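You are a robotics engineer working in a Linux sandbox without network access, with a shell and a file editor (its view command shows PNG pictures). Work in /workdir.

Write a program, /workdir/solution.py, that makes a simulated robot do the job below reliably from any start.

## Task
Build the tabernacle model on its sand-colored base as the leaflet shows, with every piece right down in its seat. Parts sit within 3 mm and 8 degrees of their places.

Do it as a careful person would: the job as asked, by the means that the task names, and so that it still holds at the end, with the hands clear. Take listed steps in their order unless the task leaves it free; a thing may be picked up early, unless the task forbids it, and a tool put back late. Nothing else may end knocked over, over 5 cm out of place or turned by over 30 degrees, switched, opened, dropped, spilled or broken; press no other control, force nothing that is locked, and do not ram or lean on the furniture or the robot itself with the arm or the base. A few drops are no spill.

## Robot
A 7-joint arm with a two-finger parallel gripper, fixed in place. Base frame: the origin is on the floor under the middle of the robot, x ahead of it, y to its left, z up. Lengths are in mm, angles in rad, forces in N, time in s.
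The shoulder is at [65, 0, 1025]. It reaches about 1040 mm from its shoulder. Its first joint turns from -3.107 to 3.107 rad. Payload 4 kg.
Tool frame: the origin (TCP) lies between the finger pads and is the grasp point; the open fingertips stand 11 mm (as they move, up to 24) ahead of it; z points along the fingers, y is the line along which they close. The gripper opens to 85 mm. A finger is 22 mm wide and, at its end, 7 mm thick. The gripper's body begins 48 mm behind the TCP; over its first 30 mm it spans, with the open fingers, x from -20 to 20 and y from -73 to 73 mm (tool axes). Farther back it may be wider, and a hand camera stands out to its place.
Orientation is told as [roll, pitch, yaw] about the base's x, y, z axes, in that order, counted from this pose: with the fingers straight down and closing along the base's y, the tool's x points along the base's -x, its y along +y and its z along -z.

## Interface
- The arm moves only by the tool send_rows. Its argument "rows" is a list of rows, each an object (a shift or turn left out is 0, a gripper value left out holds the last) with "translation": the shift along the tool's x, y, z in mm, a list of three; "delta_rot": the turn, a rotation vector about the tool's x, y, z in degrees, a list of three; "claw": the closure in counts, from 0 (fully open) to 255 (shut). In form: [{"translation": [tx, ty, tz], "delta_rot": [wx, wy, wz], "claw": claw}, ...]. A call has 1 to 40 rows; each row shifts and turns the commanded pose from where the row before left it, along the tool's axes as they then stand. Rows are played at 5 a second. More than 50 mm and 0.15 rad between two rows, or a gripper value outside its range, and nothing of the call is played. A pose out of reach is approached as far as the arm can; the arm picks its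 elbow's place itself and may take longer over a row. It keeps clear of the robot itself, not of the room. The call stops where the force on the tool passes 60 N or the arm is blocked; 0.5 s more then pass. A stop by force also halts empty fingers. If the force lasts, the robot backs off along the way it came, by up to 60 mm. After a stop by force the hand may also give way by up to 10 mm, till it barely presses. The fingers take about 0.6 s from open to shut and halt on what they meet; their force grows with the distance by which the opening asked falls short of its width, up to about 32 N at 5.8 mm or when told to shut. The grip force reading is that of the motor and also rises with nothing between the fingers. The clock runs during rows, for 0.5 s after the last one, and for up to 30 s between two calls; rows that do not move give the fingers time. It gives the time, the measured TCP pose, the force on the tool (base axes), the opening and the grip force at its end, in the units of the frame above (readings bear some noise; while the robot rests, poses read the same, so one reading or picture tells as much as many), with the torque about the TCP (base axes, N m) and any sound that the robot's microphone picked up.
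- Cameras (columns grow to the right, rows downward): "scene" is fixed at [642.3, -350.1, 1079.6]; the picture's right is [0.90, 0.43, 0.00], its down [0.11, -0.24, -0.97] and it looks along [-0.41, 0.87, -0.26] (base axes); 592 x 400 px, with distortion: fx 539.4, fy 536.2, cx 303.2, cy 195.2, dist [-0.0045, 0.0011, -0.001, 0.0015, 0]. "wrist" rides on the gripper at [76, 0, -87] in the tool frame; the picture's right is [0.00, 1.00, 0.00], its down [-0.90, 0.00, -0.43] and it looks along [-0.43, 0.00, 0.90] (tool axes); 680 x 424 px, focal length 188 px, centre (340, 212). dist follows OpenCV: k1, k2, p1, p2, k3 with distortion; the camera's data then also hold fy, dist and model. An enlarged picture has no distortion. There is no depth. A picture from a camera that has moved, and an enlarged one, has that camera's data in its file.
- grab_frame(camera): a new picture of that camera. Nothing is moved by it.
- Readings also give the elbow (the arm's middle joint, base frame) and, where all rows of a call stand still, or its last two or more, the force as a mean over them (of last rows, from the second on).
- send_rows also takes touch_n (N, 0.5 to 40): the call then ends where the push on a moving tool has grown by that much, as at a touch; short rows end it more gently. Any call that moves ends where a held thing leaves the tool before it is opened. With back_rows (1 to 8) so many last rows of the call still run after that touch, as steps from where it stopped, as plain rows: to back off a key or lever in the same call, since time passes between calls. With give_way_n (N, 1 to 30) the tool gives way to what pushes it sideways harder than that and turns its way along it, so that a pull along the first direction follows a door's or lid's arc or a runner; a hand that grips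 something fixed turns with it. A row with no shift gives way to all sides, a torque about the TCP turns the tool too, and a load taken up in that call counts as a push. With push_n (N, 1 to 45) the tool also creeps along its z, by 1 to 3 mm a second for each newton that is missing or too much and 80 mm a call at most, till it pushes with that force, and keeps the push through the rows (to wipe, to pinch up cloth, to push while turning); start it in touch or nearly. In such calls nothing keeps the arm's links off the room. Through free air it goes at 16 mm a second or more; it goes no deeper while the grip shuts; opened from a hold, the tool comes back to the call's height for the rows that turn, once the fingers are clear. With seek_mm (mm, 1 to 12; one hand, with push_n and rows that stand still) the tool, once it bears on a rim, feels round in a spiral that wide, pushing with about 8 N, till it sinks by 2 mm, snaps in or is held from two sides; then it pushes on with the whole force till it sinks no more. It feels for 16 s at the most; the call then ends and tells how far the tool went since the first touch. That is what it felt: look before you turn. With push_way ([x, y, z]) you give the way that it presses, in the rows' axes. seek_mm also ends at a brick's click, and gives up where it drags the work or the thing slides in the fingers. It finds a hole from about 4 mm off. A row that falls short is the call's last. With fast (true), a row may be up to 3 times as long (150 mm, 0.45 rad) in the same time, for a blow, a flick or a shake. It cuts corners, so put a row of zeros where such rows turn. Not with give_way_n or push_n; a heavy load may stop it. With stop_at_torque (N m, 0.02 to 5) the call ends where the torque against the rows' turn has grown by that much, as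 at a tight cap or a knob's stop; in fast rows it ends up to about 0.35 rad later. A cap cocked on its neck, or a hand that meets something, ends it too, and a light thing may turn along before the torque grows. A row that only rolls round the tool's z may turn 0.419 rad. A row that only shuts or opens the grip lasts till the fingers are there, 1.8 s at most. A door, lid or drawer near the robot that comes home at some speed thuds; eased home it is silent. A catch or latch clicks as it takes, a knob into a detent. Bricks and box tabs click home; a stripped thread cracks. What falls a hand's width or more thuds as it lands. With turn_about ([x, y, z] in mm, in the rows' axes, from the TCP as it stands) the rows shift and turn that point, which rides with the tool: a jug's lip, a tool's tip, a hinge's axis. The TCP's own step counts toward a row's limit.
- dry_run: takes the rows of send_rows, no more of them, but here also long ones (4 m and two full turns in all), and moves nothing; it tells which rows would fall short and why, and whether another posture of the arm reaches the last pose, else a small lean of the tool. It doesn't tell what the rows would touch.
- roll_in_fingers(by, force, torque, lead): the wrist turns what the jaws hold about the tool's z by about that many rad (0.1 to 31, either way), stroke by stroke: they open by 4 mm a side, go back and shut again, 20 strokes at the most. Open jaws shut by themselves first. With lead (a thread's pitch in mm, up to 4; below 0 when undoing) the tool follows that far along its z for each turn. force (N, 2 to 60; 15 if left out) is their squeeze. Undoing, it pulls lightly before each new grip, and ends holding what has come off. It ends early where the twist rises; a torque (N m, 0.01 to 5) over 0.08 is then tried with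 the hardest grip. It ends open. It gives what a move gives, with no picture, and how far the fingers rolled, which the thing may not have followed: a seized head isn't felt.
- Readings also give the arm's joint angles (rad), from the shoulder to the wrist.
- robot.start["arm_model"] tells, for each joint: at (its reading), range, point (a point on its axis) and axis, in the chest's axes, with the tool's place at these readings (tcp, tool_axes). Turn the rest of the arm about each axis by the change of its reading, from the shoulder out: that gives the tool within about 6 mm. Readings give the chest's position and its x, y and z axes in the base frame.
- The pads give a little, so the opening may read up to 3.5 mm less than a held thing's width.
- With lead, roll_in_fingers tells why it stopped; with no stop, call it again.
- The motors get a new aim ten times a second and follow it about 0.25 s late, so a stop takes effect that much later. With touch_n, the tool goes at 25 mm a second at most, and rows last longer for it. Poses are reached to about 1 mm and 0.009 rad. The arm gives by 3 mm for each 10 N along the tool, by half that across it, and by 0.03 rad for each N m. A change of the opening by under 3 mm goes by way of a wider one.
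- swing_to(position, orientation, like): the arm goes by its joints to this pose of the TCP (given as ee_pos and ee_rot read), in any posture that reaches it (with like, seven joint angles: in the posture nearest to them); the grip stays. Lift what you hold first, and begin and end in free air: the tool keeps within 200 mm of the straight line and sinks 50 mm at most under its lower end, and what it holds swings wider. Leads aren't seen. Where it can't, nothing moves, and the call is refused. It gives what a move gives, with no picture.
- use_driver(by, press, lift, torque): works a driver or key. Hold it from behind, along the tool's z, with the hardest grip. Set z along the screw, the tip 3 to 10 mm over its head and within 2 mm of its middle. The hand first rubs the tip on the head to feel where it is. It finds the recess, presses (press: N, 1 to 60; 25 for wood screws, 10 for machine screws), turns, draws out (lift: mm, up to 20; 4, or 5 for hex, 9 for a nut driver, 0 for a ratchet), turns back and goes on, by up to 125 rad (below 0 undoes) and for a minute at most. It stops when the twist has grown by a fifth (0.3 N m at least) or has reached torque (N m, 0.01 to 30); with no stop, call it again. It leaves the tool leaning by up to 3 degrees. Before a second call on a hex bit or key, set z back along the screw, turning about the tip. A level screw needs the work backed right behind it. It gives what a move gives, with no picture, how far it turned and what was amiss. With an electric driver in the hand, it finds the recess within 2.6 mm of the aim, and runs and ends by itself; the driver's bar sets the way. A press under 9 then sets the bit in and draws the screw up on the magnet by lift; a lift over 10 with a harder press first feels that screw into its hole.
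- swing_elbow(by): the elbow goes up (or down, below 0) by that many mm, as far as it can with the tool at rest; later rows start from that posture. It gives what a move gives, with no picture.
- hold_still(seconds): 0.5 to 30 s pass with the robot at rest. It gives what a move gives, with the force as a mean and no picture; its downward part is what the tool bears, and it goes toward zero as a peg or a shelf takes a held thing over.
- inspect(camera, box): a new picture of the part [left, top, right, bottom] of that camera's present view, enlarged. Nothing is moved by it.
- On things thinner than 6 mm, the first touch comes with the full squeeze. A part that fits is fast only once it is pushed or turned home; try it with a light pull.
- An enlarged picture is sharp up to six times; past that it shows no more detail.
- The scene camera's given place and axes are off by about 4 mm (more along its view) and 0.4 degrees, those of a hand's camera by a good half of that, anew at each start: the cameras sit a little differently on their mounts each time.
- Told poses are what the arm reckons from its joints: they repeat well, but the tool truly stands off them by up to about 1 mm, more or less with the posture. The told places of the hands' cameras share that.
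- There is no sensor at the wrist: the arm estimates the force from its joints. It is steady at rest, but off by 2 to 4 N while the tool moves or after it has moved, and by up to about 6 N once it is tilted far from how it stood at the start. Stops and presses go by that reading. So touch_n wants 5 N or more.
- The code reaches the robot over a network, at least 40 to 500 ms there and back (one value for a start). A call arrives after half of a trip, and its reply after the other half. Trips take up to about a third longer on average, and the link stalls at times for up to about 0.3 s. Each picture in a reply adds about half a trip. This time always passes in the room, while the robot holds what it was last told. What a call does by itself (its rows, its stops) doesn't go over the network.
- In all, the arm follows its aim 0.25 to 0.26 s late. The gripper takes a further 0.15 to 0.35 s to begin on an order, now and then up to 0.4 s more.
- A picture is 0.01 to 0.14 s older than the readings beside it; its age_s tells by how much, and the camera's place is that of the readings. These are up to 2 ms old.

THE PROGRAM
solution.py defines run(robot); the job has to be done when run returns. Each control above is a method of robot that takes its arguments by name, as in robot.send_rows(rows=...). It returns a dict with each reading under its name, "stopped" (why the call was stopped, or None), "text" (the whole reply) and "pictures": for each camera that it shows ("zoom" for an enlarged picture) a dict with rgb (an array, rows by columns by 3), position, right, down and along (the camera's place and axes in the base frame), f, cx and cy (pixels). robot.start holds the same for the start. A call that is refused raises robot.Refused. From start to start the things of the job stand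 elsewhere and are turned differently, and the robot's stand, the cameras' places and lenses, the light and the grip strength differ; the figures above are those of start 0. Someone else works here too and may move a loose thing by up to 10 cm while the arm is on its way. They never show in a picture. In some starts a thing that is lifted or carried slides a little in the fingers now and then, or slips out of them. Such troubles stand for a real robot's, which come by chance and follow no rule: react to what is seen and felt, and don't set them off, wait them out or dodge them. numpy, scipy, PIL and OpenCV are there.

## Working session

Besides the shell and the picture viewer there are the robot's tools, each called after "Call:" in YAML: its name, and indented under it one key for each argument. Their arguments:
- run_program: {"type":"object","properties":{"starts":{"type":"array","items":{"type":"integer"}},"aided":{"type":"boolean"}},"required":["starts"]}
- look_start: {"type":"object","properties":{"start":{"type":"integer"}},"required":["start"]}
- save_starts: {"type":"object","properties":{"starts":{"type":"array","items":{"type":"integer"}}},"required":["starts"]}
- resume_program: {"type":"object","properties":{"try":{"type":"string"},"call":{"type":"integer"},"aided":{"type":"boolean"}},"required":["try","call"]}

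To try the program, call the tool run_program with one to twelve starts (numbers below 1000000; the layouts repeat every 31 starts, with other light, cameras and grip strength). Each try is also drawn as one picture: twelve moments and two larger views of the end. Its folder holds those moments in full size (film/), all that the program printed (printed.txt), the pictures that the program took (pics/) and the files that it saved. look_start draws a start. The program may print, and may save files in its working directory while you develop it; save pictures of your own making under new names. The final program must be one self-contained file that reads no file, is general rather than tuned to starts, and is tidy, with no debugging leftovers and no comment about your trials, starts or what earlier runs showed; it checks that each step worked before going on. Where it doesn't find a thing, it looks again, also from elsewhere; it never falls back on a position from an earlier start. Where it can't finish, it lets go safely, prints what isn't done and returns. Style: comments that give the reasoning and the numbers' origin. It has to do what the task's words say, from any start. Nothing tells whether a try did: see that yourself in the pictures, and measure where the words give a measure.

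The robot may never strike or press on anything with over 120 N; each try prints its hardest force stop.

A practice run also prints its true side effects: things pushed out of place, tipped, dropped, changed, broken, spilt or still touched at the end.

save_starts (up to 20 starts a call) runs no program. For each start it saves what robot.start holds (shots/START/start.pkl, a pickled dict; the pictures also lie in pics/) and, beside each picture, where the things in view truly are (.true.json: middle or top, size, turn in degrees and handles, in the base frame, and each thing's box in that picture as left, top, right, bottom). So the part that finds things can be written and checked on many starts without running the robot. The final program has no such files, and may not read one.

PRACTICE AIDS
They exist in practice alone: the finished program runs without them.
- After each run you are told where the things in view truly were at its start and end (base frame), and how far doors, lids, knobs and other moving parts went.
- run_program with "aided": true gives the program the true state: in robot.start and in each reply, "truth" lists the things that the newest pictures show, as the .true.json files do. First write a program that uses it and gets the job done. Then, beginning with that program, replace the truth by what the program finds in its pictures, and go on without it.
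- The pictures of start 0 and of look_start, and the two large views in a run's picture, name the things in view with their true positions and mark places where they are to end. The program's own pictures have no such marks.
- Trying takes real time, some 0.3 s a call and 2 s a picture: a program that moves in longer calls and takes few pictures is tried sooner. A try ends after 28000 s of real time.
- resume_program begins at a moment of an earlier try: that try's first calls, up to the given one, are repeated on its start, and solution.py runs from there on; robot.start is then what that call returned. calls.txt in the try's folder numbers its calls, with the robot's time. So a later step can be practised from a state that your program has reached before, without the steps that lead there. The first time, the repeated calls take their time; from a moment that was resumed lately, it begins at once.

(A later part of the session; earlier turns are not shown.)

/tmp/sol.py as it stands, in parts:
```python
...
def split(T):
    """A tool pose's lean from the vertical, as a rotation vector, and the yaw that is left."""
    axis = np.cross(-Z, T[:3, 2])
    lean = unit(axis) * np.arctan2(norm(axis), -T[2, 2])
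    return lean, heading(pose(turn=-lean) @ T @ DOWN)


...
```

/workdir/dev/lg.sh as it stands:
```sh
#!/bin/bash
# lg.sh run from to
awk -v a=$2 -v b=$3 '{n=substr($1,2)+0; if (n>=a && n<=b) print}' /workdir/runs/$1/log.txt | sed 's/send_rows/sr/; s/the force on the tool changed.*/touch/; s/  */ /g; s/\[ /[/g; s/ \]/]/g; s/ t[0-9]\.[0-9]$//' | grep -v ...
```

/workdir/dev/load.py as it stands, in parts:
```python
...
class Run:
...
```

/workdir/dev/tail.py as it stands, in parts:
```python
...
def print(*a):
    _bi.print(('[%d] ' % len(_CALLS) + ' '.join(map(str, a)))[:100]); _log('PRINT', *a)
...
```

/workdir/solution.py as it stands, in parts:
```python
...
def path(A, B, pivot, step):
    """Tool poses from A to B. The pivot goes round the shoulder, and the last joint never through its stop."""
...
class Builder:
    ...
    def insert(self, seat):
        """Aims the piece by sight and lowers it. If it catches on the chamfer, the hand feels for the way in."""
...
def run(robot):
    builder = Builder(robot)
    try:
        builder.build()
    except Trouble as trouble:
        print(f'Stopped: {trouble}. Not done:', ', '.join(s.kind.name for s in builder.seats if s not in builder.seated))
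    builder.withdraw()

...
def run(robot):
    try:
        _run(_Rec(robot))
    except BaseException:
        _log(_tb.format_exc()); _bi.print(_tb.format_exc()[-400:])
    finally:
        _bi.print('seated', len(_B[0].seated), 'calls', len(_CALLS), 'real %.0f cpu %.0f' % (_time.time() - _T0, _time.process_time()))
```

```bash
cd /workdir; dev/lg.sh 013_start11 36 52 "  base"; echo; dev/lg.sh 013_start11 303 345 "XX" | grep -v "TRUE tab"
```

```text
[37] sr 2 {} [185.9, 571.7, 877.6] F [-2.1, -0.8, 0.3] w 34.4 q7 1.112 
[38] sr 12 {} [178.6, 539.8, 1052.1] F [-2.3, -0.9, 0.3] w 84.9 q7 0.129 
[40] match ark chest 0.86 [133.17 570.91 740.48 0.16 -0.02 139.07] moved [0.36 -0.61]
[40] FOUND ark chest [133.17 570.91 740.48] 139.1
[40] PRINT ark chest: it wasn't where it had been
[41] sr 3 {} [178.6, 539.8, 1052.0] F [-1.6, -0.9, 0.1] w 84.9 q7 0.129 
[42] sr 4 {} [178.6, 539.8, 1052.0] F [-1.8, 0.0, 0.0] w 84.9 q7 0.129 
[43] sr 8 {} [358.6, 529.5, 1049.3] F [-4.5, -0.3, 1.0] w 84.9 q7 0.129 
[45] base 0.30 987 [1.42 0.39 -0.13 0.55 1.68 1.23]
[45] base 0.75 987 [0.45 -0.32 -0.55 -0.7 -0.09 0.86]
[45] PLAN ark chest cost 0.2 w22 tilt 0 slide 0 lean 0.0/0.0 t0.0 rt103 [133.17 570.91 740.48]
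[46] sr 18 {} [133.4, 571.3, 839.4] F [-3.5, -0.8, -1.0] w 34.1 q7 1.04 
[47] match ark chest 0.86 [132.86 570.87 740.06 -0.05 0.11 -40.79] moved [-0.3 -0.04]
[48] sr 2 {} [132.6, 571.7, 831.1] F [-3.2, -1.5, 2.4] w 34.1 q7 1.038 
[49] sr 13 {'touch_n': 7} [133.7, 570.9, 784.5] F [-2.8, -2.2, 2.3] w 34.1 q7 1.054 
[50] sr 3 {} [133.7, 570.9, 784.7] F [-3.4, -1.8, 3.1] w 22.0 q7 1.054 
[51] sr 4 {'touch_n': 20} [133.6, 571.3, 800.6] F [-2.0, -1.2, -0.7] w 22.0 q7 1.051 
[51] TRUE ark chest [133. 572. 771.] -131.0 tilt 1
[52] sr 20 {} [285.8, 634.0, 896.9] F [-2.2, -1.0, 0.7] w 22.0 q7 -0.208 
[52] TRUE ark chest [287. 635. 868.] 141.0 tilt 0

[303] sr 11 {'touch_n': 7} [261.0, 655.6, 833.7] F [-2.8, -1.6, 5.9] w 6.8 q7 -0.297 
[303] TRUE short wall [262. 656. 786.] -129.0 tilt 0
[304] held short wall 0.89 146 dfoot [-0.08 0.06 -0.] drot [0.01 -0.18 0.1]
[304] base 0.69 420 [-0.1 0.24 -1.16 0.07 0.05 0.02]
[304] base 0.69 420 [-0.09 0.24 -1.15 0.08 0.05 0.02]
[304] misfit [0.31 0.03 0.02] [0.09 -0.29 0.03]
[305] sr 3 {} [261.1, 655.6, 831.9] F [-2.5, 0.0, 0.9] w 13.9 q7 -0.295 
[306] sr 10 {} [260.6, 655.5, 886.8] F [-2.5, -3.3, 0.0] w 13.9 q7 -0.311 
[307] base 0.73 531 [0.08 0.18 -1. 0.07 -0.01 -0.06]
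[307] misfit [0.08 0.04 0.31] [-0.03 -0.05 0.04]
[307] CHECK short wall True 0.85 150
[307] PLAN long wall cost 0.8 w6.7 tilt 0 slide 7 lean 0.0/0.0 t0.0 rt748 [160.5 707.98 746.46]
[308] sr 16 {} [165.5, 702.8, 886.2] F [-1.1, -1.5, 1.0] w 19.2 q7 0.84 
[309] match long wall 0.65 [159.32 708. 746.48 0.07 0.22 -51.25] moved [-1.18 0.02]
[310] sr 2 {} [164.3, 702.0, 879.0] F [-2.5, -0.9, 1.5] w 19.2 q7 0.84 
[311] sr 13 {'touch_n': 7} [164.0, 702.0, 831.8] F [-2.8, -2.6, 2.7] w 19.2 q7 0.843 
[312] sr 3 {} [164.0, 702.0, 831.9] F [-2.1, -2.2, 2.8] w 6.8 q7 0.843 
[313] sr 4 {'touch_n': 20} [163.9, 702.0, 846.9] F [-1.6, -2.3, 0.3] w 6.8 q7 0.841 
[313] TRUE long wall [159. 708. 799.] -51.0 tilt 1
[314] sr 31 {} [318.5, 662.5, 937.3] F [-2.3, -1.1, 0.3] w 6.8 q7 -1.838 
[314] TRUE long wall [325. 660. 889.] 141.0 tilt 3
[315] held long wall 0.72 170 dfoot [-3.39 0.23 3.44] drot [-0.02 -2.5 0.02]
[315] base 0.50 349 [1.16 0.06 0. -0.09 -0.17 0.18]
[315] base 0.49 353 [1.15 0.06 -0.03 -0.09 -0.18 0.19]
[316] sr 2 {} [319.9, 663.4, 937.9] F [-2.0, -3.0, 1.4] w 6.8 q7 -1.843 
[316] TRUE long wall [329. 661. 890.] 141.0 tilt 4
[317] sr 22 {'touch_n': 7} [322.0, 667.4, 851.8] F [-3.7, -0.9, 0.7] w 6.8 q7 -1.854 
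[317] TRUE long wall [330. 662. 804.] 141.0 tilt 2
[318] held long wall 0.69 176 dfoot [-0.06 -0.05 -0.28] drot [-0.01 -0. 0.01]
[318] base 0.53 298 [-0.41 0.12 -0.5 -0.06 -0.11 -0.1]
[318] base 0.52 298 [-0.41 0.12 -0.5 -0.06 -0.11 -0.11]
[319] sr 4 {} [319.2, 666.1, 849.8] F [-2.3, -1.3, 1.7] w 6.8 q7 -1.848 
[319] TRUE long wall [327. 661. 802.] 141.0 tilt 2
[320] sr 12 {'touch_n': 7} [320.0, 667.3, 842.0] F [-0.3, -2.4, 1.0] w 6.8 q7 -1.852 stopped in row 9: touch
[320] TRUE long wall [328. 661. 795.] 141.0 tilt 2
[321] held long wall 0.61 176 dfoot [0.11 -0.08 0.08] drot [-0. 0.2 0.08]
[321] base 0.49 304 [-0.02 0.11 -0.71 -0.04 -0.06 -0.14]
[321] base 0.49 304 [-0.01 0.11 -0.72 -0.04 -0.06 -0.13]
[321] misfit [0.94 5.61 0.56] [-0.92 0.3 5.61]
[322] sr 6 {'push_n': 10, 'seek_mm': 2.5, 'push_way': [-0.03799085532693704, 0.008993381370092528, 0.9992376163871435]} [316.5, 670.9, 835.8] F [1.8, 
[322] TRUE long wall [330. 660. 794.] 141.0 tilt 16
[322] TRUE pillar [334. 634. 788.] -76.0 tilt 5
[322] TRUE pillar [293. 595. 788.] -3.0 tilt 6
[322] TRUE veil [312. 616. 795.] -143.0 tilt 4
[323] held long wall 0.65 176 dfoot [13.67 0.03 -6.22] drot [-0.03 12.55 -0.09]
[323] base 0.50 278 [-0.77 -0.1 -0.77 -0.03 -0.13 0.12]
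[323] base 0.50 278 [-0.77 -0.09 -0.77 -0.03 -0.13 0.12]
[323] misfit [11.73 7.49 14.93] [13.01 0.65 7.49]
[324] sr 5 {} [315.0, 670.4, 835.9] F [-0.2, -4.3, 1.8] w 6.8 q7 -1.88 
[325] held long wall 0.55 176 dfoot [0.09 -0.03 -0.19] drot [0. 0.25 -0.05]
[325] base 0.51 295 [-0.15 0.28 -0.66 -0.03 -0.12 -0.]
[325] base 0.51 295 [-0.15 0.27 -0.65 -0.03 -0.13 -0.01]
[326] sr 13 {} [320.2, 669.2, 847.2] F [-3.6, -3.0, -0.9] w 6.8 q7 -1.723 
[326] TRUE long wall [326. 665. 804.] 141.0 tilt 5
[327] sr 13 {'touch_n': 7} [322.2, 666.6, 836.5] F [-3.2, -1.3, 2.0] w 6.8 q7 -1.721 stopped in row 10: touch
[327] TRUE long wall [328. 661. 793.] 141.0 tilt 6
[328] held long wall 0.69 167 dfoot [11.79 0.31 -12.38] drot [0.12 13.61 -0.]
[328] base 0.59 205 [0.6 0.07 -0.63 0.05 -0.1 0.02]
[328] base 0.59 204 [0.61 0.11 -0.61 0.05 -0.1 0.04]
[328] misfit [11.77 14.62 13.46] [12.93 -0.05 14.62]
[329] sr 4 {} [322.0, 666.3, 838.2] F [-1.4, -2.1, 1.0] w 6.8 q7 -1.721 
[329] TRUE veil [311. 616. 794.] -139.0 tilt 1
[330] held long wall 0.69 167 dfoot [0.04 -0.04 -0.01] drot [-0.02 0.05 -0.13]
[330] base 0.58 261 [-0.17 -0.52 -0.96 0.03 -0.07 -0.11]
[330] base 0.58 261 [-0.17 -0.54 -0.97 0.03 -0.07 -0.12]
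[331] sr 12 {} [326.2, 663.4, 836.8] F [-3.7, -2.8, 1.0] w 6.8 q7 -1.569 
[331] TRUE long wall [324. 665. 792.] 141.0 tilt 8
[332] sr 11 {'touch_n': 7} [325.8, 663.8, 836.4] F [-2.4, -0.9, 1.6] w 6.8 q7 -1.567 stopped in row 5: touch
[333] held long wall 0.58 166 dfoot [0.2 0.07 0.] drot [0.03 0.21 0.02]
[333] base 0.60 223 [0.1 0.12 -0.83 0.04 -0.05 0.12]
[333] base 0.60 223 [0.1 0.14 -0.83 0.03 -0.06 0.14]
[333] misfit [0.22 12.18 0.32] [0.23 0.03 12.18]
[334] sr 4 {} [325.6, 663.6, 838.9] F [-2.0, -1.3, -0.2] w 6.8 q7 -1.569 
[334] TRUE long wall [324. 665. 795.] 141.0 tilt 8
[334] PRINT long wall: it won't go down into its seat
[335] sr 12 {} [325.4, 662.6, 929.0] F [-2.8, -2.3, -1.3] w 6.8 q7 -1.665 
[335] TRUE long wall [323. 664. 885.] 141.0 tilt 8
[336] sr 18 {} [358.5, 530.1, 1049.1] F [-0.9, -1.9, -0.8] w 6.8 q7 -0.019 
[336] TRUE long wall [366. 544. 1008.] -119.0 tilt 17
[338] base 0.34 678 [-0.38 1.7 2.24 -0.03 0.43 0.84]
[338] base 0.60 704 [2.08 -2.06 -0.51 -0.71 -0.18 0.8]
[339] sr 20 {} [325.3, 662.9, 929.0] F [-3.0, -3.3, -0.5] w 6.8 q7 -1.656 
[340] held long wall 0.64 166 dfoot [0.26 -0.1 0.07] drot [-0.02 0.22 -0.1]
[340] base 0.52 213 [0.81 0.49 0.03 -0. -0.07 0.01]
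[340] base 0.51 211 [0.84 0.56 0.12 0.01 -0.07 0.03]
[341] sr 2 {} [328.4, 665.1, 928.6] F [-3.8, -2.1, -0.2] w 6.8 q7 -1.674 
[341] TRUE long wall [326. 667. 885.] 141.0 tilt 8
[342] sr 21 {'touch_n': 7} [327.4, 665.7, 844.3] F [-2.8, -3.4, 1.8] w 6.8 q7 -1.58 stopped in row 20: touch
[342] TRUE long wall [325. 667. 800.] 141.0 tilt 8
[342] PRINT long wall: the arm didn't arrive (stopped in row 20: touch
[343] sr 12 {} [327.4, 666.0, 929.0] F [-2.7, -1.4, -0.1] w 6.8 q7 -1.674 
[344] sr 34 {} [158.9, 690.9, 846.1] F [-1.5, -0.8, 0.9] w 6.8 q7 0.726 
[344] TRUE long wall [161. 700. 803.] -49.0 tilt 10
[345] sr 26 {'touch_n': 7} [158.8, 690.7, 838.4] F [-0.6, -1.5, 1.6] w 6.8 q7 0.73 stopped in row 13: touch
[345] TRUE long wall [161. 699. 795.] -49.0 tilt 9
```

```bash
cd /workdir; cat > dev/ins.py <<'E'
import sys,re,glob
# per piece: what happened at each descent (T touch stop, S seek), slides seen, checks
for d in sorted(glob.glob('/workdir/runs/'+sys.argv[1]+'*'),key=lambda s:int(s.split('start')[-1])):
    L=open(d+'/log.txt',errors='ignore').read().split('\n'); out=[]; cur=None; pend=None
    for l in L:
        m=re.search(r'^\[(\d+)\] PLAN (.*?) cost.*tilt (\d+) slide (-?\d+).*lean ([\d.]+)/([\d.]+)',l)
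        if m:
            nm=m.group(2); cur=['%s@%s%s%s%s'%(nm.split()[-1] if 'altar' not in nm else nm[:6],m.group(1),' t'+m.group(3) if m.group(3)!='0' else '',' s'+m.group(4) if abs(int(m.group(4))) else '',' l'+m.group(6) if m.group(6)!='0.0' else '')]; out.append(cur)
        if cur is None: continue
        if 'send_rows' in l: pend='S' if 'seek_mm' in l else 'T' if 'stopped' in l else ''
        m=re.search(r'held .* dfoot \[(.*?)\] drot \[(.*?)\]',l)
        if m:
            a=[float(x) for x in m.group(1).split()]; r=[float(x) for x in m.group(2).split()]
            if max(map(abs,a))>1.5 or max(map(abs,r))>1.5: cur.append('<%.0f,%.0f,r%.0f>'%(a[0],a[2],r[1]))
        m=re.search(r'misfit \[(.*?)\] \[(.*?)\]',l)
        if m:
            a=[float(x) for x in m.group(2).split()]
            if pend and (pend=='S' or a[2]>1.5): cur.append('%s(%.1f %.1f %.1f)'%(pend,*a))
            pend=None; last=m
        if 'CHECK' in l and 'False' in l and 'foot' not in l: cur.append('BAD['+' '.join(last.group(1).split())+']')
    print(d.split('/')[-1],len(out),' | '.join(' '.join(c) for c in out if len(c)>1)); print()
E
python3 dev/ins.py 013
```

```text
013_start0 19 chest@29 T(0.3 0.1 7.3) S(-0.7 -0.5 -1.0) | cover@48 <-0,-0,r2>

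013_start1 12 chest@47 T(-0.2 -0.1 6.9) S(-0.7 -0.3 -0.8) | table@100 <2,0,r5> | incens@117 <-0,2,r-0> | pillar@134 <0,2,r0> | pillar@168 <-1,2,r-1> | pillar@185 t10 <-0,2,r-0> | bronze@236 BAD[0.76 -0.01 8.09] BAD[0.06 -0. 0.06] BAD[0.75 -0.01 8.02] BAD[0.02 0. 0.02] BAD[0.75 -0.01 7.97]

013_start2 19 chest@48 <-0,4,r-0> T(-0.1 0.2 7.1) S(-0.2 -0.2 -1.0) | pillar@137 T(-0.3 -0.2 7.6) S(-0.4 -0.2 -0.0) | screen@224 <-0,3,r-0> | bronze@241 <-0,11,r1> T(-0.7 0.1 7.5) S(-0.5 -0.1 -0.4) | wall@362 t20 <-1,3,r-0>

013_start4 19 chest@28 T(-0.4 -0.1 6.5) S(-0.3 -0.2 -1.1) | veil@187 <-0,2,r-0> | bronze@222 <-0,4,r-0> | wall@273 <-0,3,r-0> | wall@290 s-7 T(0.6 0.1 7.3) S(0.7 -0.4 -0.9) | wall@309 T(-0.1 0.2 7.8) S(-1.1 -0.2 -0.6) | wall@346 T(-0.5 0.2 6.0) <-0,-2,r-0> S(-0.1 1.1 0.1) BAD[0.74 0.09 9.31]

013_start5 26 pillar@148 BAD[0.09 -0. 0.18] | pillar@163 T(-0.1 0.6 2.7) <-0,2,r-0> S(-0.2 3.6 -1.2) T(0.0 -0.3 7.6) S(0.9 -1.7 7.8) T(-0.5 0.1 7.6) S(0.6 -2.2 7.2) BAD[0.14 -0. 0.24] | pillar@205 T(0.1 0.8 2.3) S(-0.2 3.3 -0.9) <-3,-1,r-3> | pillar@232 <3,-3,r4> T(-0.0 0.8 2.6) S(2.7 -2.9 -7.7) T(-0.5 -0.1 2.4) S(2.6 -2.6 -8.0) T(0.1 0.7 2.1) S(3.1 -2.8 -7.3) T(-0.4 -0.4 2.6) S(3.0 -3.0 -7.3) T(0.3 -0.6 2.9) S(3.3 -3.0 -7.4) T(0.3 0.1 2.8) S(3.1 -3.1 -7.4) | pillar@302 <0,-9,r1> T(0.3 -0.3 5.8) <0,2,r-0> S(-0.7 1.1 -4.4) | wall@428 T(-0.1 -0.0 7.5) S(-0.1 -0.8 -0.3) | wall@464 <-0,8,r-0> <0,-3,r0> | wall@498 <-3,5,r-2> <-2,-2,r-2> | wall@541 BAD[0.24 0.01 0.64]

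013_start7 21 pillar@150 t10 T(0.1 0.4 6.4) S(0.2 0.6 -1.7) | bronze@227 T(-0.1 0.2 7.5) S(-0.2 -0.5 -0.5) | foot@252 T(0.0 0.4 7.4) S(-0.3 0.5 -0.1) | wall@322 l2.7 BAD[0.37 -0.04 3.9] | wall@344 l2.8 BAD[0.35 -0.11 4.08] | wall@402 t45 BAD[0.72 0.01 7.66]

013_start8 19 table@104 T(-0.2 0.1 7.4) S(-0.0 0.1 -0.5) | wall@345 s-7 <3,6,r3>

013_start9 20 incens@107 T(-0.5 0.3 8.8) S(-0.5 -0.2 0.7) | bronze@229 <0,4,r0> T(0.3 0.3 7.3) S(-0.1 -0.1 0.3) BAD[0.9 0.16 8.6] | wall@332 s-7 T(0.3 -0.1 7.3) S(0.5 0.2 -0.4) | wall@368 s-7 <5,4,r4> T(-0.3 0.8 11.1) <-7,-1,r-5> S(7.4 -0.4 7.8) T(-0.1 -0.1 10.1) <-5,-2,r-4> S(5.1 0.3 7.5) T(-1.9 -0.1 9.0) S(-1.7 0.4 2.2)

013_start10 19 table@79 T(0.2 0.2 7.5) S(-0.2 -0.2 -0.4)

013_start11 21 chest@45 T(0.2 0.1 7.3) S(0.1 -0.6 -0.3) | lampstand@81 <-0,2,r-0> | table@98 <-0,2,r-0> | pillar@133 <-0,2,r-0> | pillar@167 T(0.0 0.1 7.8) S(0.3 1.1 -0.7) | pillar@186 <-0,2,r-0> | veil@203 <0,2,r0> | screen@220 <-0,2,r0> | bronze@237 T(-0.1 0.4 7.6) S(0.1 -0.0 -0.5) | wall@307 s7 <-3,3,r-2> T(-0.9 0.3 5.6) <14,-6,r13> S(13.0 0.7 7.5) <12,-12,r14> T(12.9 -0.1 14.6) T(0.2 0.0 12.2)
```

```bash
cd /workdir; dev/lg.sh 013_start5 200 258 "  base" | cut -c1-130
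```

```text
[200] sr 2 {} [676.9, 203.1, 876.7] F [-0.3, 0.4, -0.4] w 18.7 q7 0.283 
[201] sr 12 {} [419.3, 317.4, 1051.0] F [1.0, 0.8, 2.5] w 85.3 q7 0.244 
[203] base 0.33 912 [-0.16 -0.8 -0.07 0.84 0.51 0.24]
[203] base 0.74 931 [0.52 0.61 -0.56 -0.53 0.02 0.12]
[204] sr 8 {} [413.4, 268.5, 883.8] F [0.2, -0.5, 1.1] w 85.3 q7 0.679 
[205] base 0.95 408 [-1.14 -0.76 -1.15 0. 0.07 0.21]
[205] misfit [0.14 -0. 0.24] [0.12 -0. -0.]
[205] CHECK pillar False 0.09 132
[205] PLAN pillar cost 0.0 w12 tilt 0 slide 0 lean 0.0/0.0 t0.1 rt613 [676.72 202.12 746.43]
[206] sr 14 {} [676.1, 201.5, 871.4] F [-0.1, 1.0, 0.7] w 23.8 q7 0.319 
[207] match pillar 0.87 [674.18 202.93 746.4 -0.09 0.05 -163.71] moved [-2.54 0.82]
[208] sr 2 {} [674.3, 203.4, 861.9] F [0.5, 0.1, 1.1] w 23.8 q7 0.323 
[209] sr 13 {'touch_n': 7} [674.5, 203.3, 816.2] F [1.8, 1.3, 0.2] w 23.8 q7 0.354 
[210] sr 3 {} [674.5, 203.2, 816.1] F [1.3, 1.2, 0.1] w 11.9 q7 0.354 
[211] sr 4 {'touch_n': 20} [673.9, 203.4, 832.3] F [1.0, 1.8, 0.8] w 11.9 q7 0.346 
[211] TRUE pillar [673. 204. 802.] -56.0 tilt 0
[212] sr 13 {} [493.4, 330.5, 921.8] F [-0.6, 1.6, 1.0] w 11.9 q7 0.463 
[213] held pillar 0.84 124 dfoot [-1.18 0.65 -0.06] drot [-0.06 -0.96 -0.01]
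[213] base 0.80 598 [1.06 0.08 -0.89 -0.05 -0.04 -0.16]
[214] sr 2 {} [493.5, 331.4, 921.5] F [-1.1, 0.4, 1.1] w 11.9 q7 0.464 
[215] sr 21 {'touch_n': 7} [493.2, 331.0, 833.6] F [0.2, 1.6, 0.0] w 11.9 q7 0.524 
[216] held pillar 0.81 123 dfoot [0.06 0.15 0.09] drot [-0.03 0.04 -0.01]
[216] base 0.79 501 [-0.3 0.17 -0.73 -0. 0.02 0.02]
[217] sr 4 {} [493.0, 331.0, 830.3] F [0.8, 1.1, 0.6] w 11.9 q7 0.538 
[218] sr 11 {'touch_n': 7} [493.6, 331.0, 819.9] F [0.5, 1.3, 0.4] w 11.9 q7 0.546 stopped in row 10: touch
[219] held pillar 0.83 99 dfoot [-0.01 0. 0.02] drot [0.01 -0.01 -0.]
[219] base 0.76 459 [-0.02 -0.11 -0.73 -0.02 0.08 -0.02]
[219] misfit [0.78 2.33 0.38] [0.05 0.81 2.33]
[220] sr 6 {'push_n': 10, 'seek_mm': 2.5, 'push_way': [-0.020998456534033816, 0.003999107368106802, 0.9997715098778551]} [494.9, 3
[221] held pillar 0.75 100 dfoot [-0.04 -0.06 1.17] drot [-0.03 -0.01 0.]
[221] base 0.75 436 [0.14 0.13 -0.71 0. 0.08 -0.01]
[221] misfit [3.31 -0.91 0.69] [-0.23 3.33 -0.91]
[222] sr 7 {} [494.0, 334.5, 828.9] F [0.3, 2.0, -0.1] w 11.9 q7 0.499 
[222] TRUE pillar [493. 334. 799.] -32.0 tilt 3
[223] held pillar 0.85 123 dfoot [-2.87 0.2 -0.73] drot [-0.15 -2.88 -0.01]
[223] base 0.79 489 [-0.08 0.11 -0.51 -0.03 0.07 0.02]
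[224] sr 4 {} [492.7, 330.1, 831.2] F [1.8, -0.3, 1.4] w 11.9 q7 0.525 
[225] sr 11 {'touch_n': 7} [493.5, 330.9, 819.5] F [-0.5, 0.4, 2.4] w 11.9 q7 0.539 stopped in row 9: touch
[226] held pillar 0.83 98 dfoot [-0.01 0. -0.01] drot [0.02 -0. 0.]
[226] base 0.78 426 [-0.36 -0.1 -0.86 -0. 0.08 0.02]
[226] misfit [0.76 1.38 0.22] [0.23 0.74 1.38]
[227] sr 3 {} [493.6, 330.9, 819.6] F [-0.2, 0.8, 2.0] w 18.7 q7 0.539 
[227] TRUE pillar [518. 313. 798.] -17.0 tilt 3
[228] sr 10 {} [493.6, 330.5, 874.4] F [0.9, 1.2, 1.0] w 18.7 q7 0.487 
[229] base 0.82 515 [0.14 -0.04 -0.74 -0. 0.03 0.02]
[229] misfit [0.09 -0.01 0.33] [-0.03 0.05 -0.01]
[229] CHECK pillar True 0.74 128
[230] sr 9 {} [382.5, 285.2, 1051.6] F [1.2, 3.2, 0.0] w 85.3 q7 0.241 
[232] match pillar 0.60 [520.08 312.53 746.52 0.12 -0.11 0.37] moved [-2.6 1.16]
[232] FOUND pillar [520.08 312.53 746.52] 0.4
[232] PLAN pillar cost 0.3 w12 tilt 0 slide 0 lean 0.0/0.0 t0.1 rt711 [520.08 312.53 746.52]
[233] sr 16 {} [520.5, 313.1, 871.5] F [-0.3, 0.5, 0.2] w 24.8 q7 -0.501 
[234] match pillar 0.67 [509.94 315.92 746.56 -0.14 -0.08 153.83] moved [-10.14 3.39]
[235] sr 2 {} [510.1, 315.4, 863.0] F [-0.6, 0.2, -0.5] w 24.8 q7 -0.503 
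[236] sr 13 {'touch_n': 7} [509.5, 315.2, 815.7] F [1.2, 1.6, 1.5] w 24.8 q7 -0.456 
[237] sr 3 {} [509.5, 315.3, 815.8] F [1.2, 1.6, 1.7] w 11.9 q7 -0.456 
[238] sr 4 {'touch_n': 20} [510.0, 315.4, 831.5] F [-0.4, 2.4, -0.5] w 11.9 q7 -0.471 
[238] TRUE pillar [517. 314. 814.] -16.0 tilt 1
[239] sr 23 {} [451.1, 291.4, 921.8] F [1.0, 0.2, 0.2] w 11.9 q7 1.112 
[239] TRUE pillar [452. 299. 904.] 93.0 tilt 0
[240] held pillar 0.81 124 dfoot [3.18 0.41 -3.42] drot [0.17 3.7 -0.]
[240] base 0.87 248 [-0.24 0.22 -0.01 -0.06 0.04 0.03]
[241] sr 2 {} [449.5, 292.2, 922.5] F [1.1, 0.9, 0.9] w 11.9 q7 1.061 
[241] TRUE pillar [450. 299. 904.] 93.0 tilt 3
[242] sr 22 {'touch_n': 7} [449.1, 292.1, 828.8] F [1.1, 2.7, 0.6] w 11.9 q7 1.105 
[242] TRUE pillar [450. 299. 811.] 93.0 tilt 3
[243] held pillar 0.81 123 dfoot [0.06 0.06 -0.02] drot [0.02 0.05 -0.]
[243] base 0.91 243 [0.27 0.11 -0.44 -0.05 0.05 0.03]
[244] sr 3 {} [450.0, 292.5, 826.5] F [1.4, 2.5, 0.9] w 11.9 q7 1.105 
[245] sr 11 {'touch_n': 7} [450.0, 292.6, 816.2] F [0.6, 1.3, 1.2] w 11.9 q7 1.127 stopped in row 10: touch
[245] TRUE pillar [451. 299. 798.] 93.0 tilt 3
[246] held pillar 0.81 99 dfoot [0. -0.02 -0.03] drot [0.01 0. -0.]
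[246] base 0.89 233 [-0.16 0.05 -0.73 -0.05 0.06 0.02]
[246] misfit [0.77 2.56 0.36] [-0.04 0.78 2.56]
[247] sr 6 {'push_n': 10, 'seek_mm': 2.5, 'push_way': [0.0659520944350225, -0.006984702491431384, 0.9977983439406681]} [448.8, 287
[247] TRUE pillar [450. 295. 788.] 95.0 tilt 3
[248] held pillar 0.77 99 dfoot [-0.02 0. -0.19] drot [-0.06 0.03 0.]
[248] base 0.92 219 [0.05 0.06 -0.58 -0.04 0.01 -0.01]
[248] misfit [3.97 -7.71 0.89] [2.73 -2.85 -7.71]
[249] sr 9 {} [449.3, 287.9, 828.5] F [2.0, 0.2, -0.1] w 11.9 q7 1.114 
[249] TRUE pillar [450. 295. 811.] 95.0 tilt 3
[250] held pillar 0.81 123 dfoot [0.03 0.07 -0.11] drot [-0.06 0.05 0.]
[250] base 0.93 240 [0.14 -0.35 -0.62 -0.07 0.05 -0.02]
[251] sr 4 {} [449.6, 292.3, 826.9] F [2.9, -0.2, 0.1] w 11.9 q7 1.114 
[252] sr 11 {'touch_n': 7} [449.7, 292.3, 815.9] F [1.9, 1.1, 1.0] w 11.9 q7 1.115 stopped in row 9: touch
[253] held pillar 0.79 99 dfoot [-0.01 -0.06 -0.06] drot [0.02 0.01 -0.]
[253] base 0.89 231 [-0.11 0.25 -0.64 -0.05 0.05 0.03]
[253] misfit [0.49 2.4 0.23] [-0.5 -0.1 2.4]
[254] sr 6 {'push_n': 10, 'seek_mm': 2.5, 'push_way': [0.0659520944350225, 0.0029934638812970996, 0.9978183003000222]} [449.7, 287
[255] held pillar 0.78 99 dfoot [0. 0.07 -0.02] drot [-0.04 -0. 0.]
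[255] base 0.91 217 [-0.06 0.08 -0.71 -0.04 0.05 -0.04]
[255] misfit [3.74 -8.03 1.18] [2.57 -2.56 -8.03]
[256] sr 9 {} [450.3, 287.8, 827.7] F [0.7, 1.6, 0.0] w 11.9 q7 1.115 
[257] held pillar 0.82 123 dfoot [-0.05 -0.01 -0.06] drot [0.01 -0.03 -0.]
[257] base 0.92 238 [0.08 0.15 -0.54 -0.06 0.05 0.]
[258] sr 4 {} [449.8, 292.1, 826.3] F [0.5, 1.3, 0.9] w 11.9 q7 1.093 
```

```bash
cd /workdir; cat dev/ov.py; python3 dev/ov.py 013_start5 '^(21[0-9]|24[0-9])$' 5 300 2>&1 | tail -3
```

```text
import sys,pickle,cv2,numpy as np,glob,re
# usage: ov.py run call-range|regex [nc] [size]
run=glob.glob('/workdir/runs/'+sys.argv[1]+'*')[0]
f=open(glob.glob(run+'/over.*')[0],'rb'); O=[]
while True:
    try: o=pickle.load(f); O+=o if isinstance(o,list) else [o]
    except Exception: break
sel=sys.argv[2]
if re.fullmatch(r'[\d,\-]+',sel):
    rs=[[int(x) for x in r.split('-')] for r in sel.split(',')]
    O=[o for o in O if any(r[0]<=o[0]<=r[-1] for r in rs)]
else: O=[o for o in O if re.search(sel,o[1])]
nc=int(sys.argv[3]) if len(sys.argv)>3 else 3; S=int(sys.argv[4]) if len(sys.argv)>4 else 400
ims=[cv2.imdecode(o[2],1) for o in O][:40]
ims=[cv2.resize(i,None,fx=S/max(i.shape[:2]),fy=S/max(i.shape[:2]),interpolation=cv2.INTER_AREA) for i in ims]
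h=max(i.shape[0] for i in ims); w=max(i.shape[1] for i in ims)
W=np.zeros((h*((len(ims)+nc-1)//nc),w*nc,3),np.uint8)
for j,i in enumerate(ims): W[j//nc*h:j//nc*h+i.shape[0],j%nc*w:j%nc*w+i.shape[1]]=i
cv2.imwrite('/tmp/m.png',W); print(len(ims),W.shape)
  File "/workdir/dev/ov.py", line 16, in <module>
    h=max(i.shape[0] for i in ims); w=max(i.shape[1] for i in ims)
ValueError: max() iterable argument is empty
```

```bash
cd /workdir; sed -n 240,247p runs/013_start1/calls.txt | cut -c1-200; python3 - <<'E'
import sys; sys.path.insert(0,'dev')
from load import *
r=Run('013_start1')
n,kw,rec=r.calls[243]
print(rec['text'][:900]); print(r.calls[242][2]['time'],rec['time'])
open('solution.py','w').write('ROWS=%r\ndef run(robot):\n    o=robot.send_rows(rows=ROWS)\n    print(o["stopped"],o["ee_pos"],o["time"],[t for t in o["truth"] if "bronze" in t["name"]])\n'%kw['rows'])
print(np.array([x.get('translation',[0,0,0]) for x in kw['rows']]))
E
```

```text
240 519.6 s send_rows
241 521.2 s send_rows
242 523.0 s send_rows
243 524.6 s send_rows
244 527.0 s send_rows
245 528.9 s send_rows
246 530.5 s send_rows
247 533.5 s send_rows
time: 527.0
ee_pos: [515.8, 267.3, 888.7]
ee_rot: [-0.007, -0.007, -2.641]
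force: [-0.9, 1.9, -1.7]
ft_torque: [0.01, -0.14, 0.05]
gripper_width: 0.0
grasp_force: 16.5
joint angles: [0.897, 0.726, 0.658, 1.452, -0.471, 1.131, 0.346]
elbow: [241.0, 217.0, 1336.9]
joints allow a turn about the tool's z of: [3.84, -3.84]
chest position: [-0.1, 0.2, 1024.9]
chest axes: [[1.0, 0.0001, 0.0001], [-0.0001, 1.0, -0.0002], [-0.0001, 0.0002, 1.0]]
heard: thud, thud
stopped in row 8: the held thing left the tool; the commanded pose is now the measured one
524.6 527.0
[[ -0.23  -0.16 -32.36]
 [ -0.23  -0.16 -32.36]
 [ -0.23  -0.16 -32.36]
 [  0.     0.     0.  ]
 [ 21.93 -25.4    0.01]
 [ 22.15 -26.29   0.03]
 [ 22.4  -27.17   0.05]
 [ 22.66 -28.06   0.06]
 [ 22.96 -28.94   0.06]
 [ 23.27 -29.82   0.05]
 [  0.     0.     0.  ]
 [  0.     0.     0.  ]
 [  0.     0.     0.  ]]
```

Call:
resume_program:
  try: "013_start1"
  call: 243
  aided: true

```text
start 1: the program ran to its end; ended at 527 s after 1 calls; force stops 0; side effects: none; picture: runs/014_start1/film.png
truly, at the start (base frame, mm): tabernacle base middle [443.0, 508.0, 749.0], turned -49.0 degrees; long wall middle [214.0, 654.0, 784.0], turned -46.0 degrees; long wall middle [244.0, 684.0, 784.0], turned -46.0 degrees; long wall middle [274.0, 713.0, 784.0], turned -46.0 degrees; long wall middle [304.0, 743.0, 784.0], turned -46.0 degrees; short wall middle [184.0, 625.0, 784.0], turned -46.0 degrees; pillar middle [594.0, 306.0, 786.0], turned -44.0 degrees; pillar middle [625.0, 338.0, 786.0], turned -44.0 degrees; veil middle [124.0, 566.0, 776.0], turned -46.0 degrees; pillar middle [655.0, 369.0, 786.0], turned -44.0 degrees; pillar middle [686.0, 401.0, 786.0], turned -44.0 degrees; door screen middle [154.0, 596.0, 776.0], turned -46.0 degrees; ark chest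 middle [257.0, 464.0, 755.0], turned -48.0 degrees; winged ark cover middle [433.0, 357.0, 755.0], turned -146.0 degrees; incense altar middle [451.0, 310.0, 760.0], turned -112.0 degrees; bronze altar middle [497.0, 198.0, 758.0], turned 21.0 degrees
truly, at the end (base frame, mm): tabernacle base middle [443.0, 508.0, 749.0], turned -49.0 degrees; long wall middle [214.0, 654.0, 784.0], turned -46.0 degrees; long wall middle [244.0, 684.0, 784.0], turned -46.0 degrees; long wall middle [274.0, 713.0, 784.0], turned -46.0 degrees; long wall middle [304.0, 743.0, 784.0], turned -46.0 degrees; short wall middle [184.0, 625.0, 784.0], turned -46.0 degrees; pillar middle [411.0, 589.0, 788.0], turned -78.0 degrees; pillar middle [367.0, 550.0, 788.0], turned 6.0 degrees; veil middle [389.0, 570.0, 794.0], turned -138.0 degrees; pillar middle [492.0, 497.0, 788.0], turned -42.0 degrees; pillar middle [449.0, 458.0, 788.0], turned 5.0 degrees; door screen middle [470.0, 477.0, 794.0], turned -139.0 degrees; incense altar middle [408.0, 548.0, 768.0], turned -49.0 degrees; bronze altar middle [553.0, 170.0, 759.0], turned -130.0 degrees; lampstand middle [424.0, 498.0, 775.0], turned 132.0 degrees; basin foot middle [581.0, 191.0, 754.0], turned 64.0 degrees
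stopped in row 8: the held thing left the tool; the commanded pose is now the measured one [516.6, 266.2, 888.7] 526.9 [{'name': 'bronze altar', 'centre': [553.0, 170.0, 759.0], 'size': [38.0, 38.0, 36.0], 'yaw': -130.0, 'tilt': 90, 'foot_top_z': [740.0, 778.0]}]
```

View /workdir/runs/014_start1/film.png

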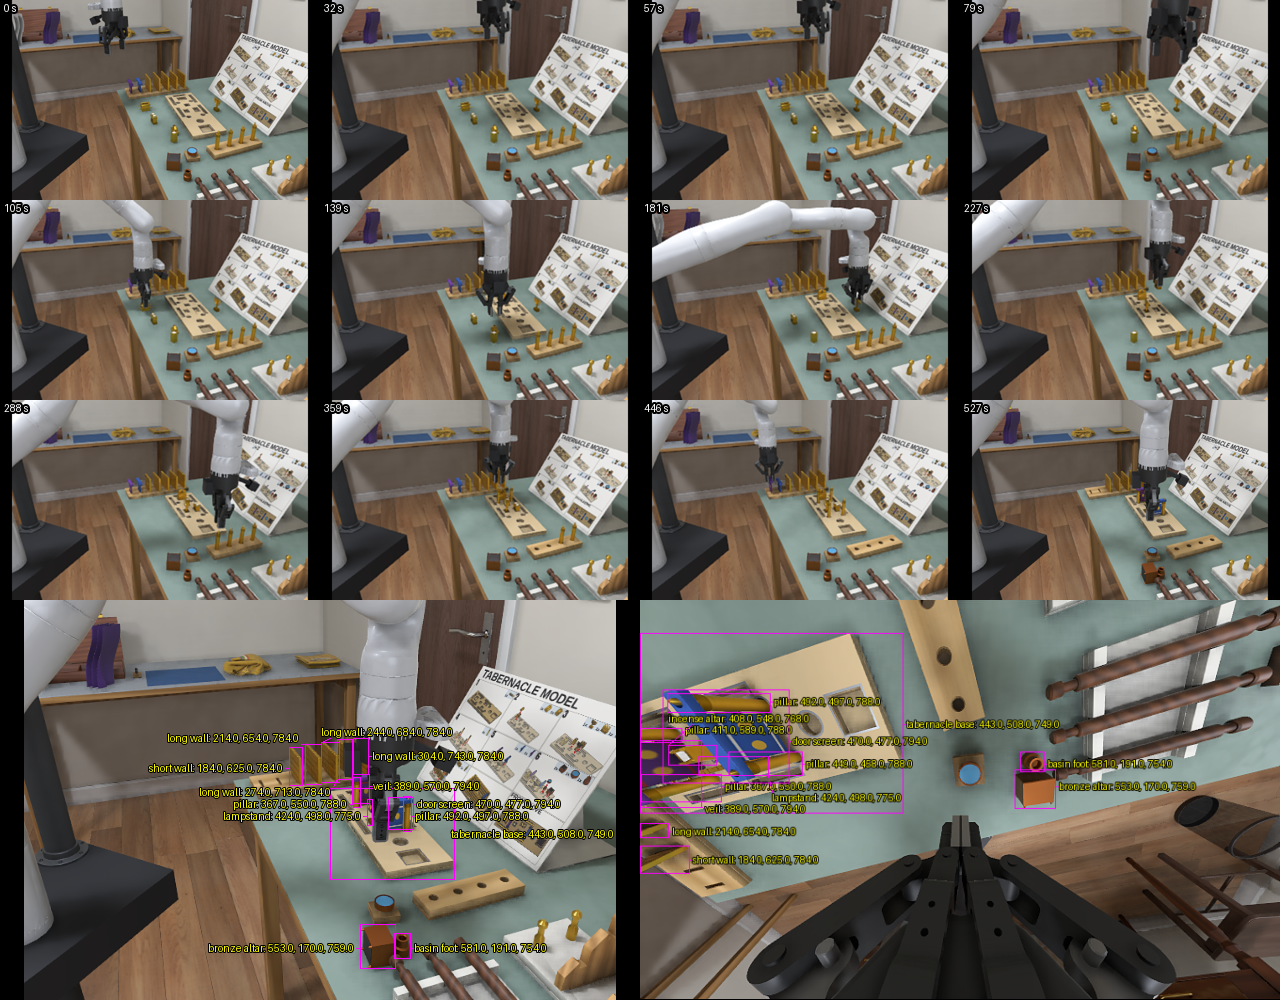

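```bash
cd /workdir; dev/lg.sh 013_start5 371 392 "  base" | cut -c1-130; echo; dev/lg.sh 013_start7 165 170 "  base"; dev/lg.sh 013_start7 242 246 "  base";  dev/lg.sh 013_start9 244 248 "  base"
```

```text
[371] sr 10 {} [535.0, 243.0, 837.4] F [1.6, 2.9, -0.5] w 44.6 q7 0.489 
[372] base 0.84 201 [0.15 0.12 -0.69 0.02 0.05 -0.04]
[372] misfit [0.39 -0.16 0.22] [0.16 0.34 -0.16]
[372] CHECK bronze altar True 0.91 268
[372] PLAN laver foot cost 0.3 w16.5 tilt 0 slide 0 lean 0.0/0.0 t0.1 rt1202 [350.38 96.24 740.45]
[373] sr 13 {} [351.0, 95.6, 837.2] F [0.7, -0.5, 2.3] w 28.1 q7 0.463 
[374] match laver foot 0.78 [349.19 96.19 740.51 -0.22 -0.28 -153.21] moved [-1.18 -0.05]
[375] sr 2 {} [349.1, 96.2, 829.9] F [0.0, 0.3, 0.5] w 28.1 q7 0.454 
[376] sr 13 {'touch_n': 7} [348.8, 96.6, 782.7] F [0.0, 1.4, 0.6] w 28.1 q7 0.564 
[377] sr 3 {} [348.8, 96.6, 782.8] F [0.1, 1.3, 0.6] w 0.0 q7 0.564 
[377] PRINT laver foot: the fingers closed to 0.0 mm instead of 16.5
[378] sr 3 {} [348.8, 96.6, 782.8] F [0.4, 1.3, 0.8] w 7.9 q7 0.564 
[379] sr 13 {} [349.7, 96.5, 877.4] F [0.2, 0.9, 1.2] w 7.9 q7 0.375 
[380] sr 11 {} [416.7, 318.7, 1049.3] F [1.0, 1.0, -0.1] w 85.0 q7 0.127 
[382] base 0.34 846 [-0.27 -0.3 -0.06 0.71 0.75 0.31]
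[382] base 0.72 830 [1.1 0.21 -0.32 -0.5 -0.05 0.19]
[382] PLAN laver foot cost 0.3 w16.5 tilt 0 slide 0 lean 0.0/0.0 t0.1 rt1220 [349.19 96.19 740.51]
[383] sr 15 {} [348.6, 95.9, 838.2] F [1.3, 0.8, 1.6] w 28.4 q7 0.456 
[385] sr 2 {} [349.2, 96.0, 877.1] F [1.5, 1.9, 1.1] w 28.4 q7 0.368 
[386] sr 8 {} [317.5, 85.3, 1051.1] F [0.1, 1.1, 0.2] w 85.3 q7 -0.049 
[388] match laver foot 0.72 [335.14 162.7 740.47 0.06 0.1 -0.47] moved [-0.64 0.33]
[388] FOUND laver foot [335.14 162.7 740.47] -0.5
[388] PRINT laver foot: it wasn't where it had been
[389] sr 3 {} [317.4, 85.3, 1051.0] F [0.0, 0.9, 0.3] w 85.3 q7 -0.049 
[390] sr 4 {} [317.4, 85.3, 1051.0] F [0.0, 1.2, 0.3] w 85.3 q7 -0.049 
[391] sr 10 {} [418.8, 318.2, 1050.1] F [1.8, 2.9, 0.8] w 85.3 q7 0.124 

[165] held pillar 0.83 109 dfoot [-0.15 -0.1 0.75] drot [0.05 -0.01 0.01]
[165] base 0.88 434 [-0.21 0.28 -1.07 0.09 -0.1 0.03]
[165] misfit [0.43 6.38 0.37] [0.11 0.42 6.38]
[166] sr 6 {'push_n': 10, 'seek_mm': 2.5, 'push_way': [-0.17509277691431827, 0.006891807285617321, 0.9845278170091338]} [590.2, 489.0, 816.3] F [-1.2,
[166] TRUE pillar [592. 492. 788.] -7.0 tilt 1
[167] held pillar 0.79 111 dfoot [0.22 -0.06 -1.21] drot [0.13 -0. 0.02]
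[167] base 0.88 394 [0.32 0.02 -0.94 0.08 -0.08 -0.04]
[167] misfit [0.55 -1.72 1.25] [0.24 0.57 -1.72]
[168] sr 3 {} [589.9, 488.9, 816.1] F [-0.7, 1.8, -0.1] w 19.5 q7 0.241 
[169] sr 10 {} [590.3, 485.3, 863.9] F [-0.9, 2.5, -1.2] w 20.0 q7 0.223 
[169] PRINT pillar: the arm didn't arrive (it fell short)
[170] sr 3 {} [590.3, 485.3, 863.9] F [-1.0, 1.6, -0.9] w 26.8 q7 0.223 
[242] sr 6 {'push_n': 10, 'seek_mm': 2.5, 'push_way': [-0.006999942833473391, 0.003999891334003363, 0.9999675003067069]} [637.5, 404.3, 783.1] F [4.8,
[242] TRUE tabernacle base [540. 497. 749.] -43.0 tilt 0
[242] TRUE pillar [589. 489. 788.] -8.0 tilt 0
[242] TRUE pillar [550. 448. 788.] 22.0 tilt 0
[242] TRUE door screen [570. 469. 794.] -133.0 tilt 0
[242] TRUE bronze altar [637. 404. 766.] 136.0 tilt 0
[243] held bronze altar 0.87 252 dfoot [-0.06 0.03 -0.38] drot [0.02 -0.11 -0.18]
[243] base 0.77 119 [-0.16 -3.05 -0.92 0.09 0.08 -0.93]
[243] misfit [0.54 -0.54 0.66] [-0.17 -0.45 -0.54]
[244] sr 3 {} [637.4, 404.5, 783.1] F [-0.3, -0.1, -2.0] w 45.2 q7 0.335 
[245] sr 10 {} [634.8, 399.1, 830.3] F [0.0, 0.3, -0.8] w 45.2 q7 0.335 
[245] PRINT bronze altar: the arm didn't arrive (it fell short)
[246] sr 3 {} [634.7, 399.1, 830.2] F [0.4, 0.0, -0.8] w 52.0 q7 0.335 
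[244] sr 6 {'push_n': 10, 'seek_mm': 2.5, 'push_way': [-2.168404344971009e-19, 0.0029999955000020247, 0.9999955000033749]} [492.2, 406.5, 788.4] F [5.
[244] TRUE bronze altar [493. 406. 766.] -42.0 tilt 2
[245] held bronze altar 0.85 252 dfoot [-0.05 0.03 -0.05] drot [-0.04 0.01 0.04]
[245] base 0.76 124 [-0.04 -1.96 -0.48 0.09 0.07 -0.45]
[245] misfit [0.35 0.3 1.83] [-0.13 -0.14 0.3]
[246] sr 3 {} [492.5, 406.5, 788.6] F [-1.4, -2.2, -0.6] w 47.7 q7 0.405 
[247] sr 10 {} [485.5, 410.1, 836.1] F [-0.2, 0.4, -0.5] w 47.7 q7 0.374 
[247] TRUE bronze altar [492. 407. 769.] -42.0 tilt 10
[247] PRINT bronze altar: the arm didn't arrive (it fell short)
[248] sr 3 {} [485.4, 410.1, 836.0] F [-1.2, 0.8, -0.7] w 54.8 q7 0.374 
```

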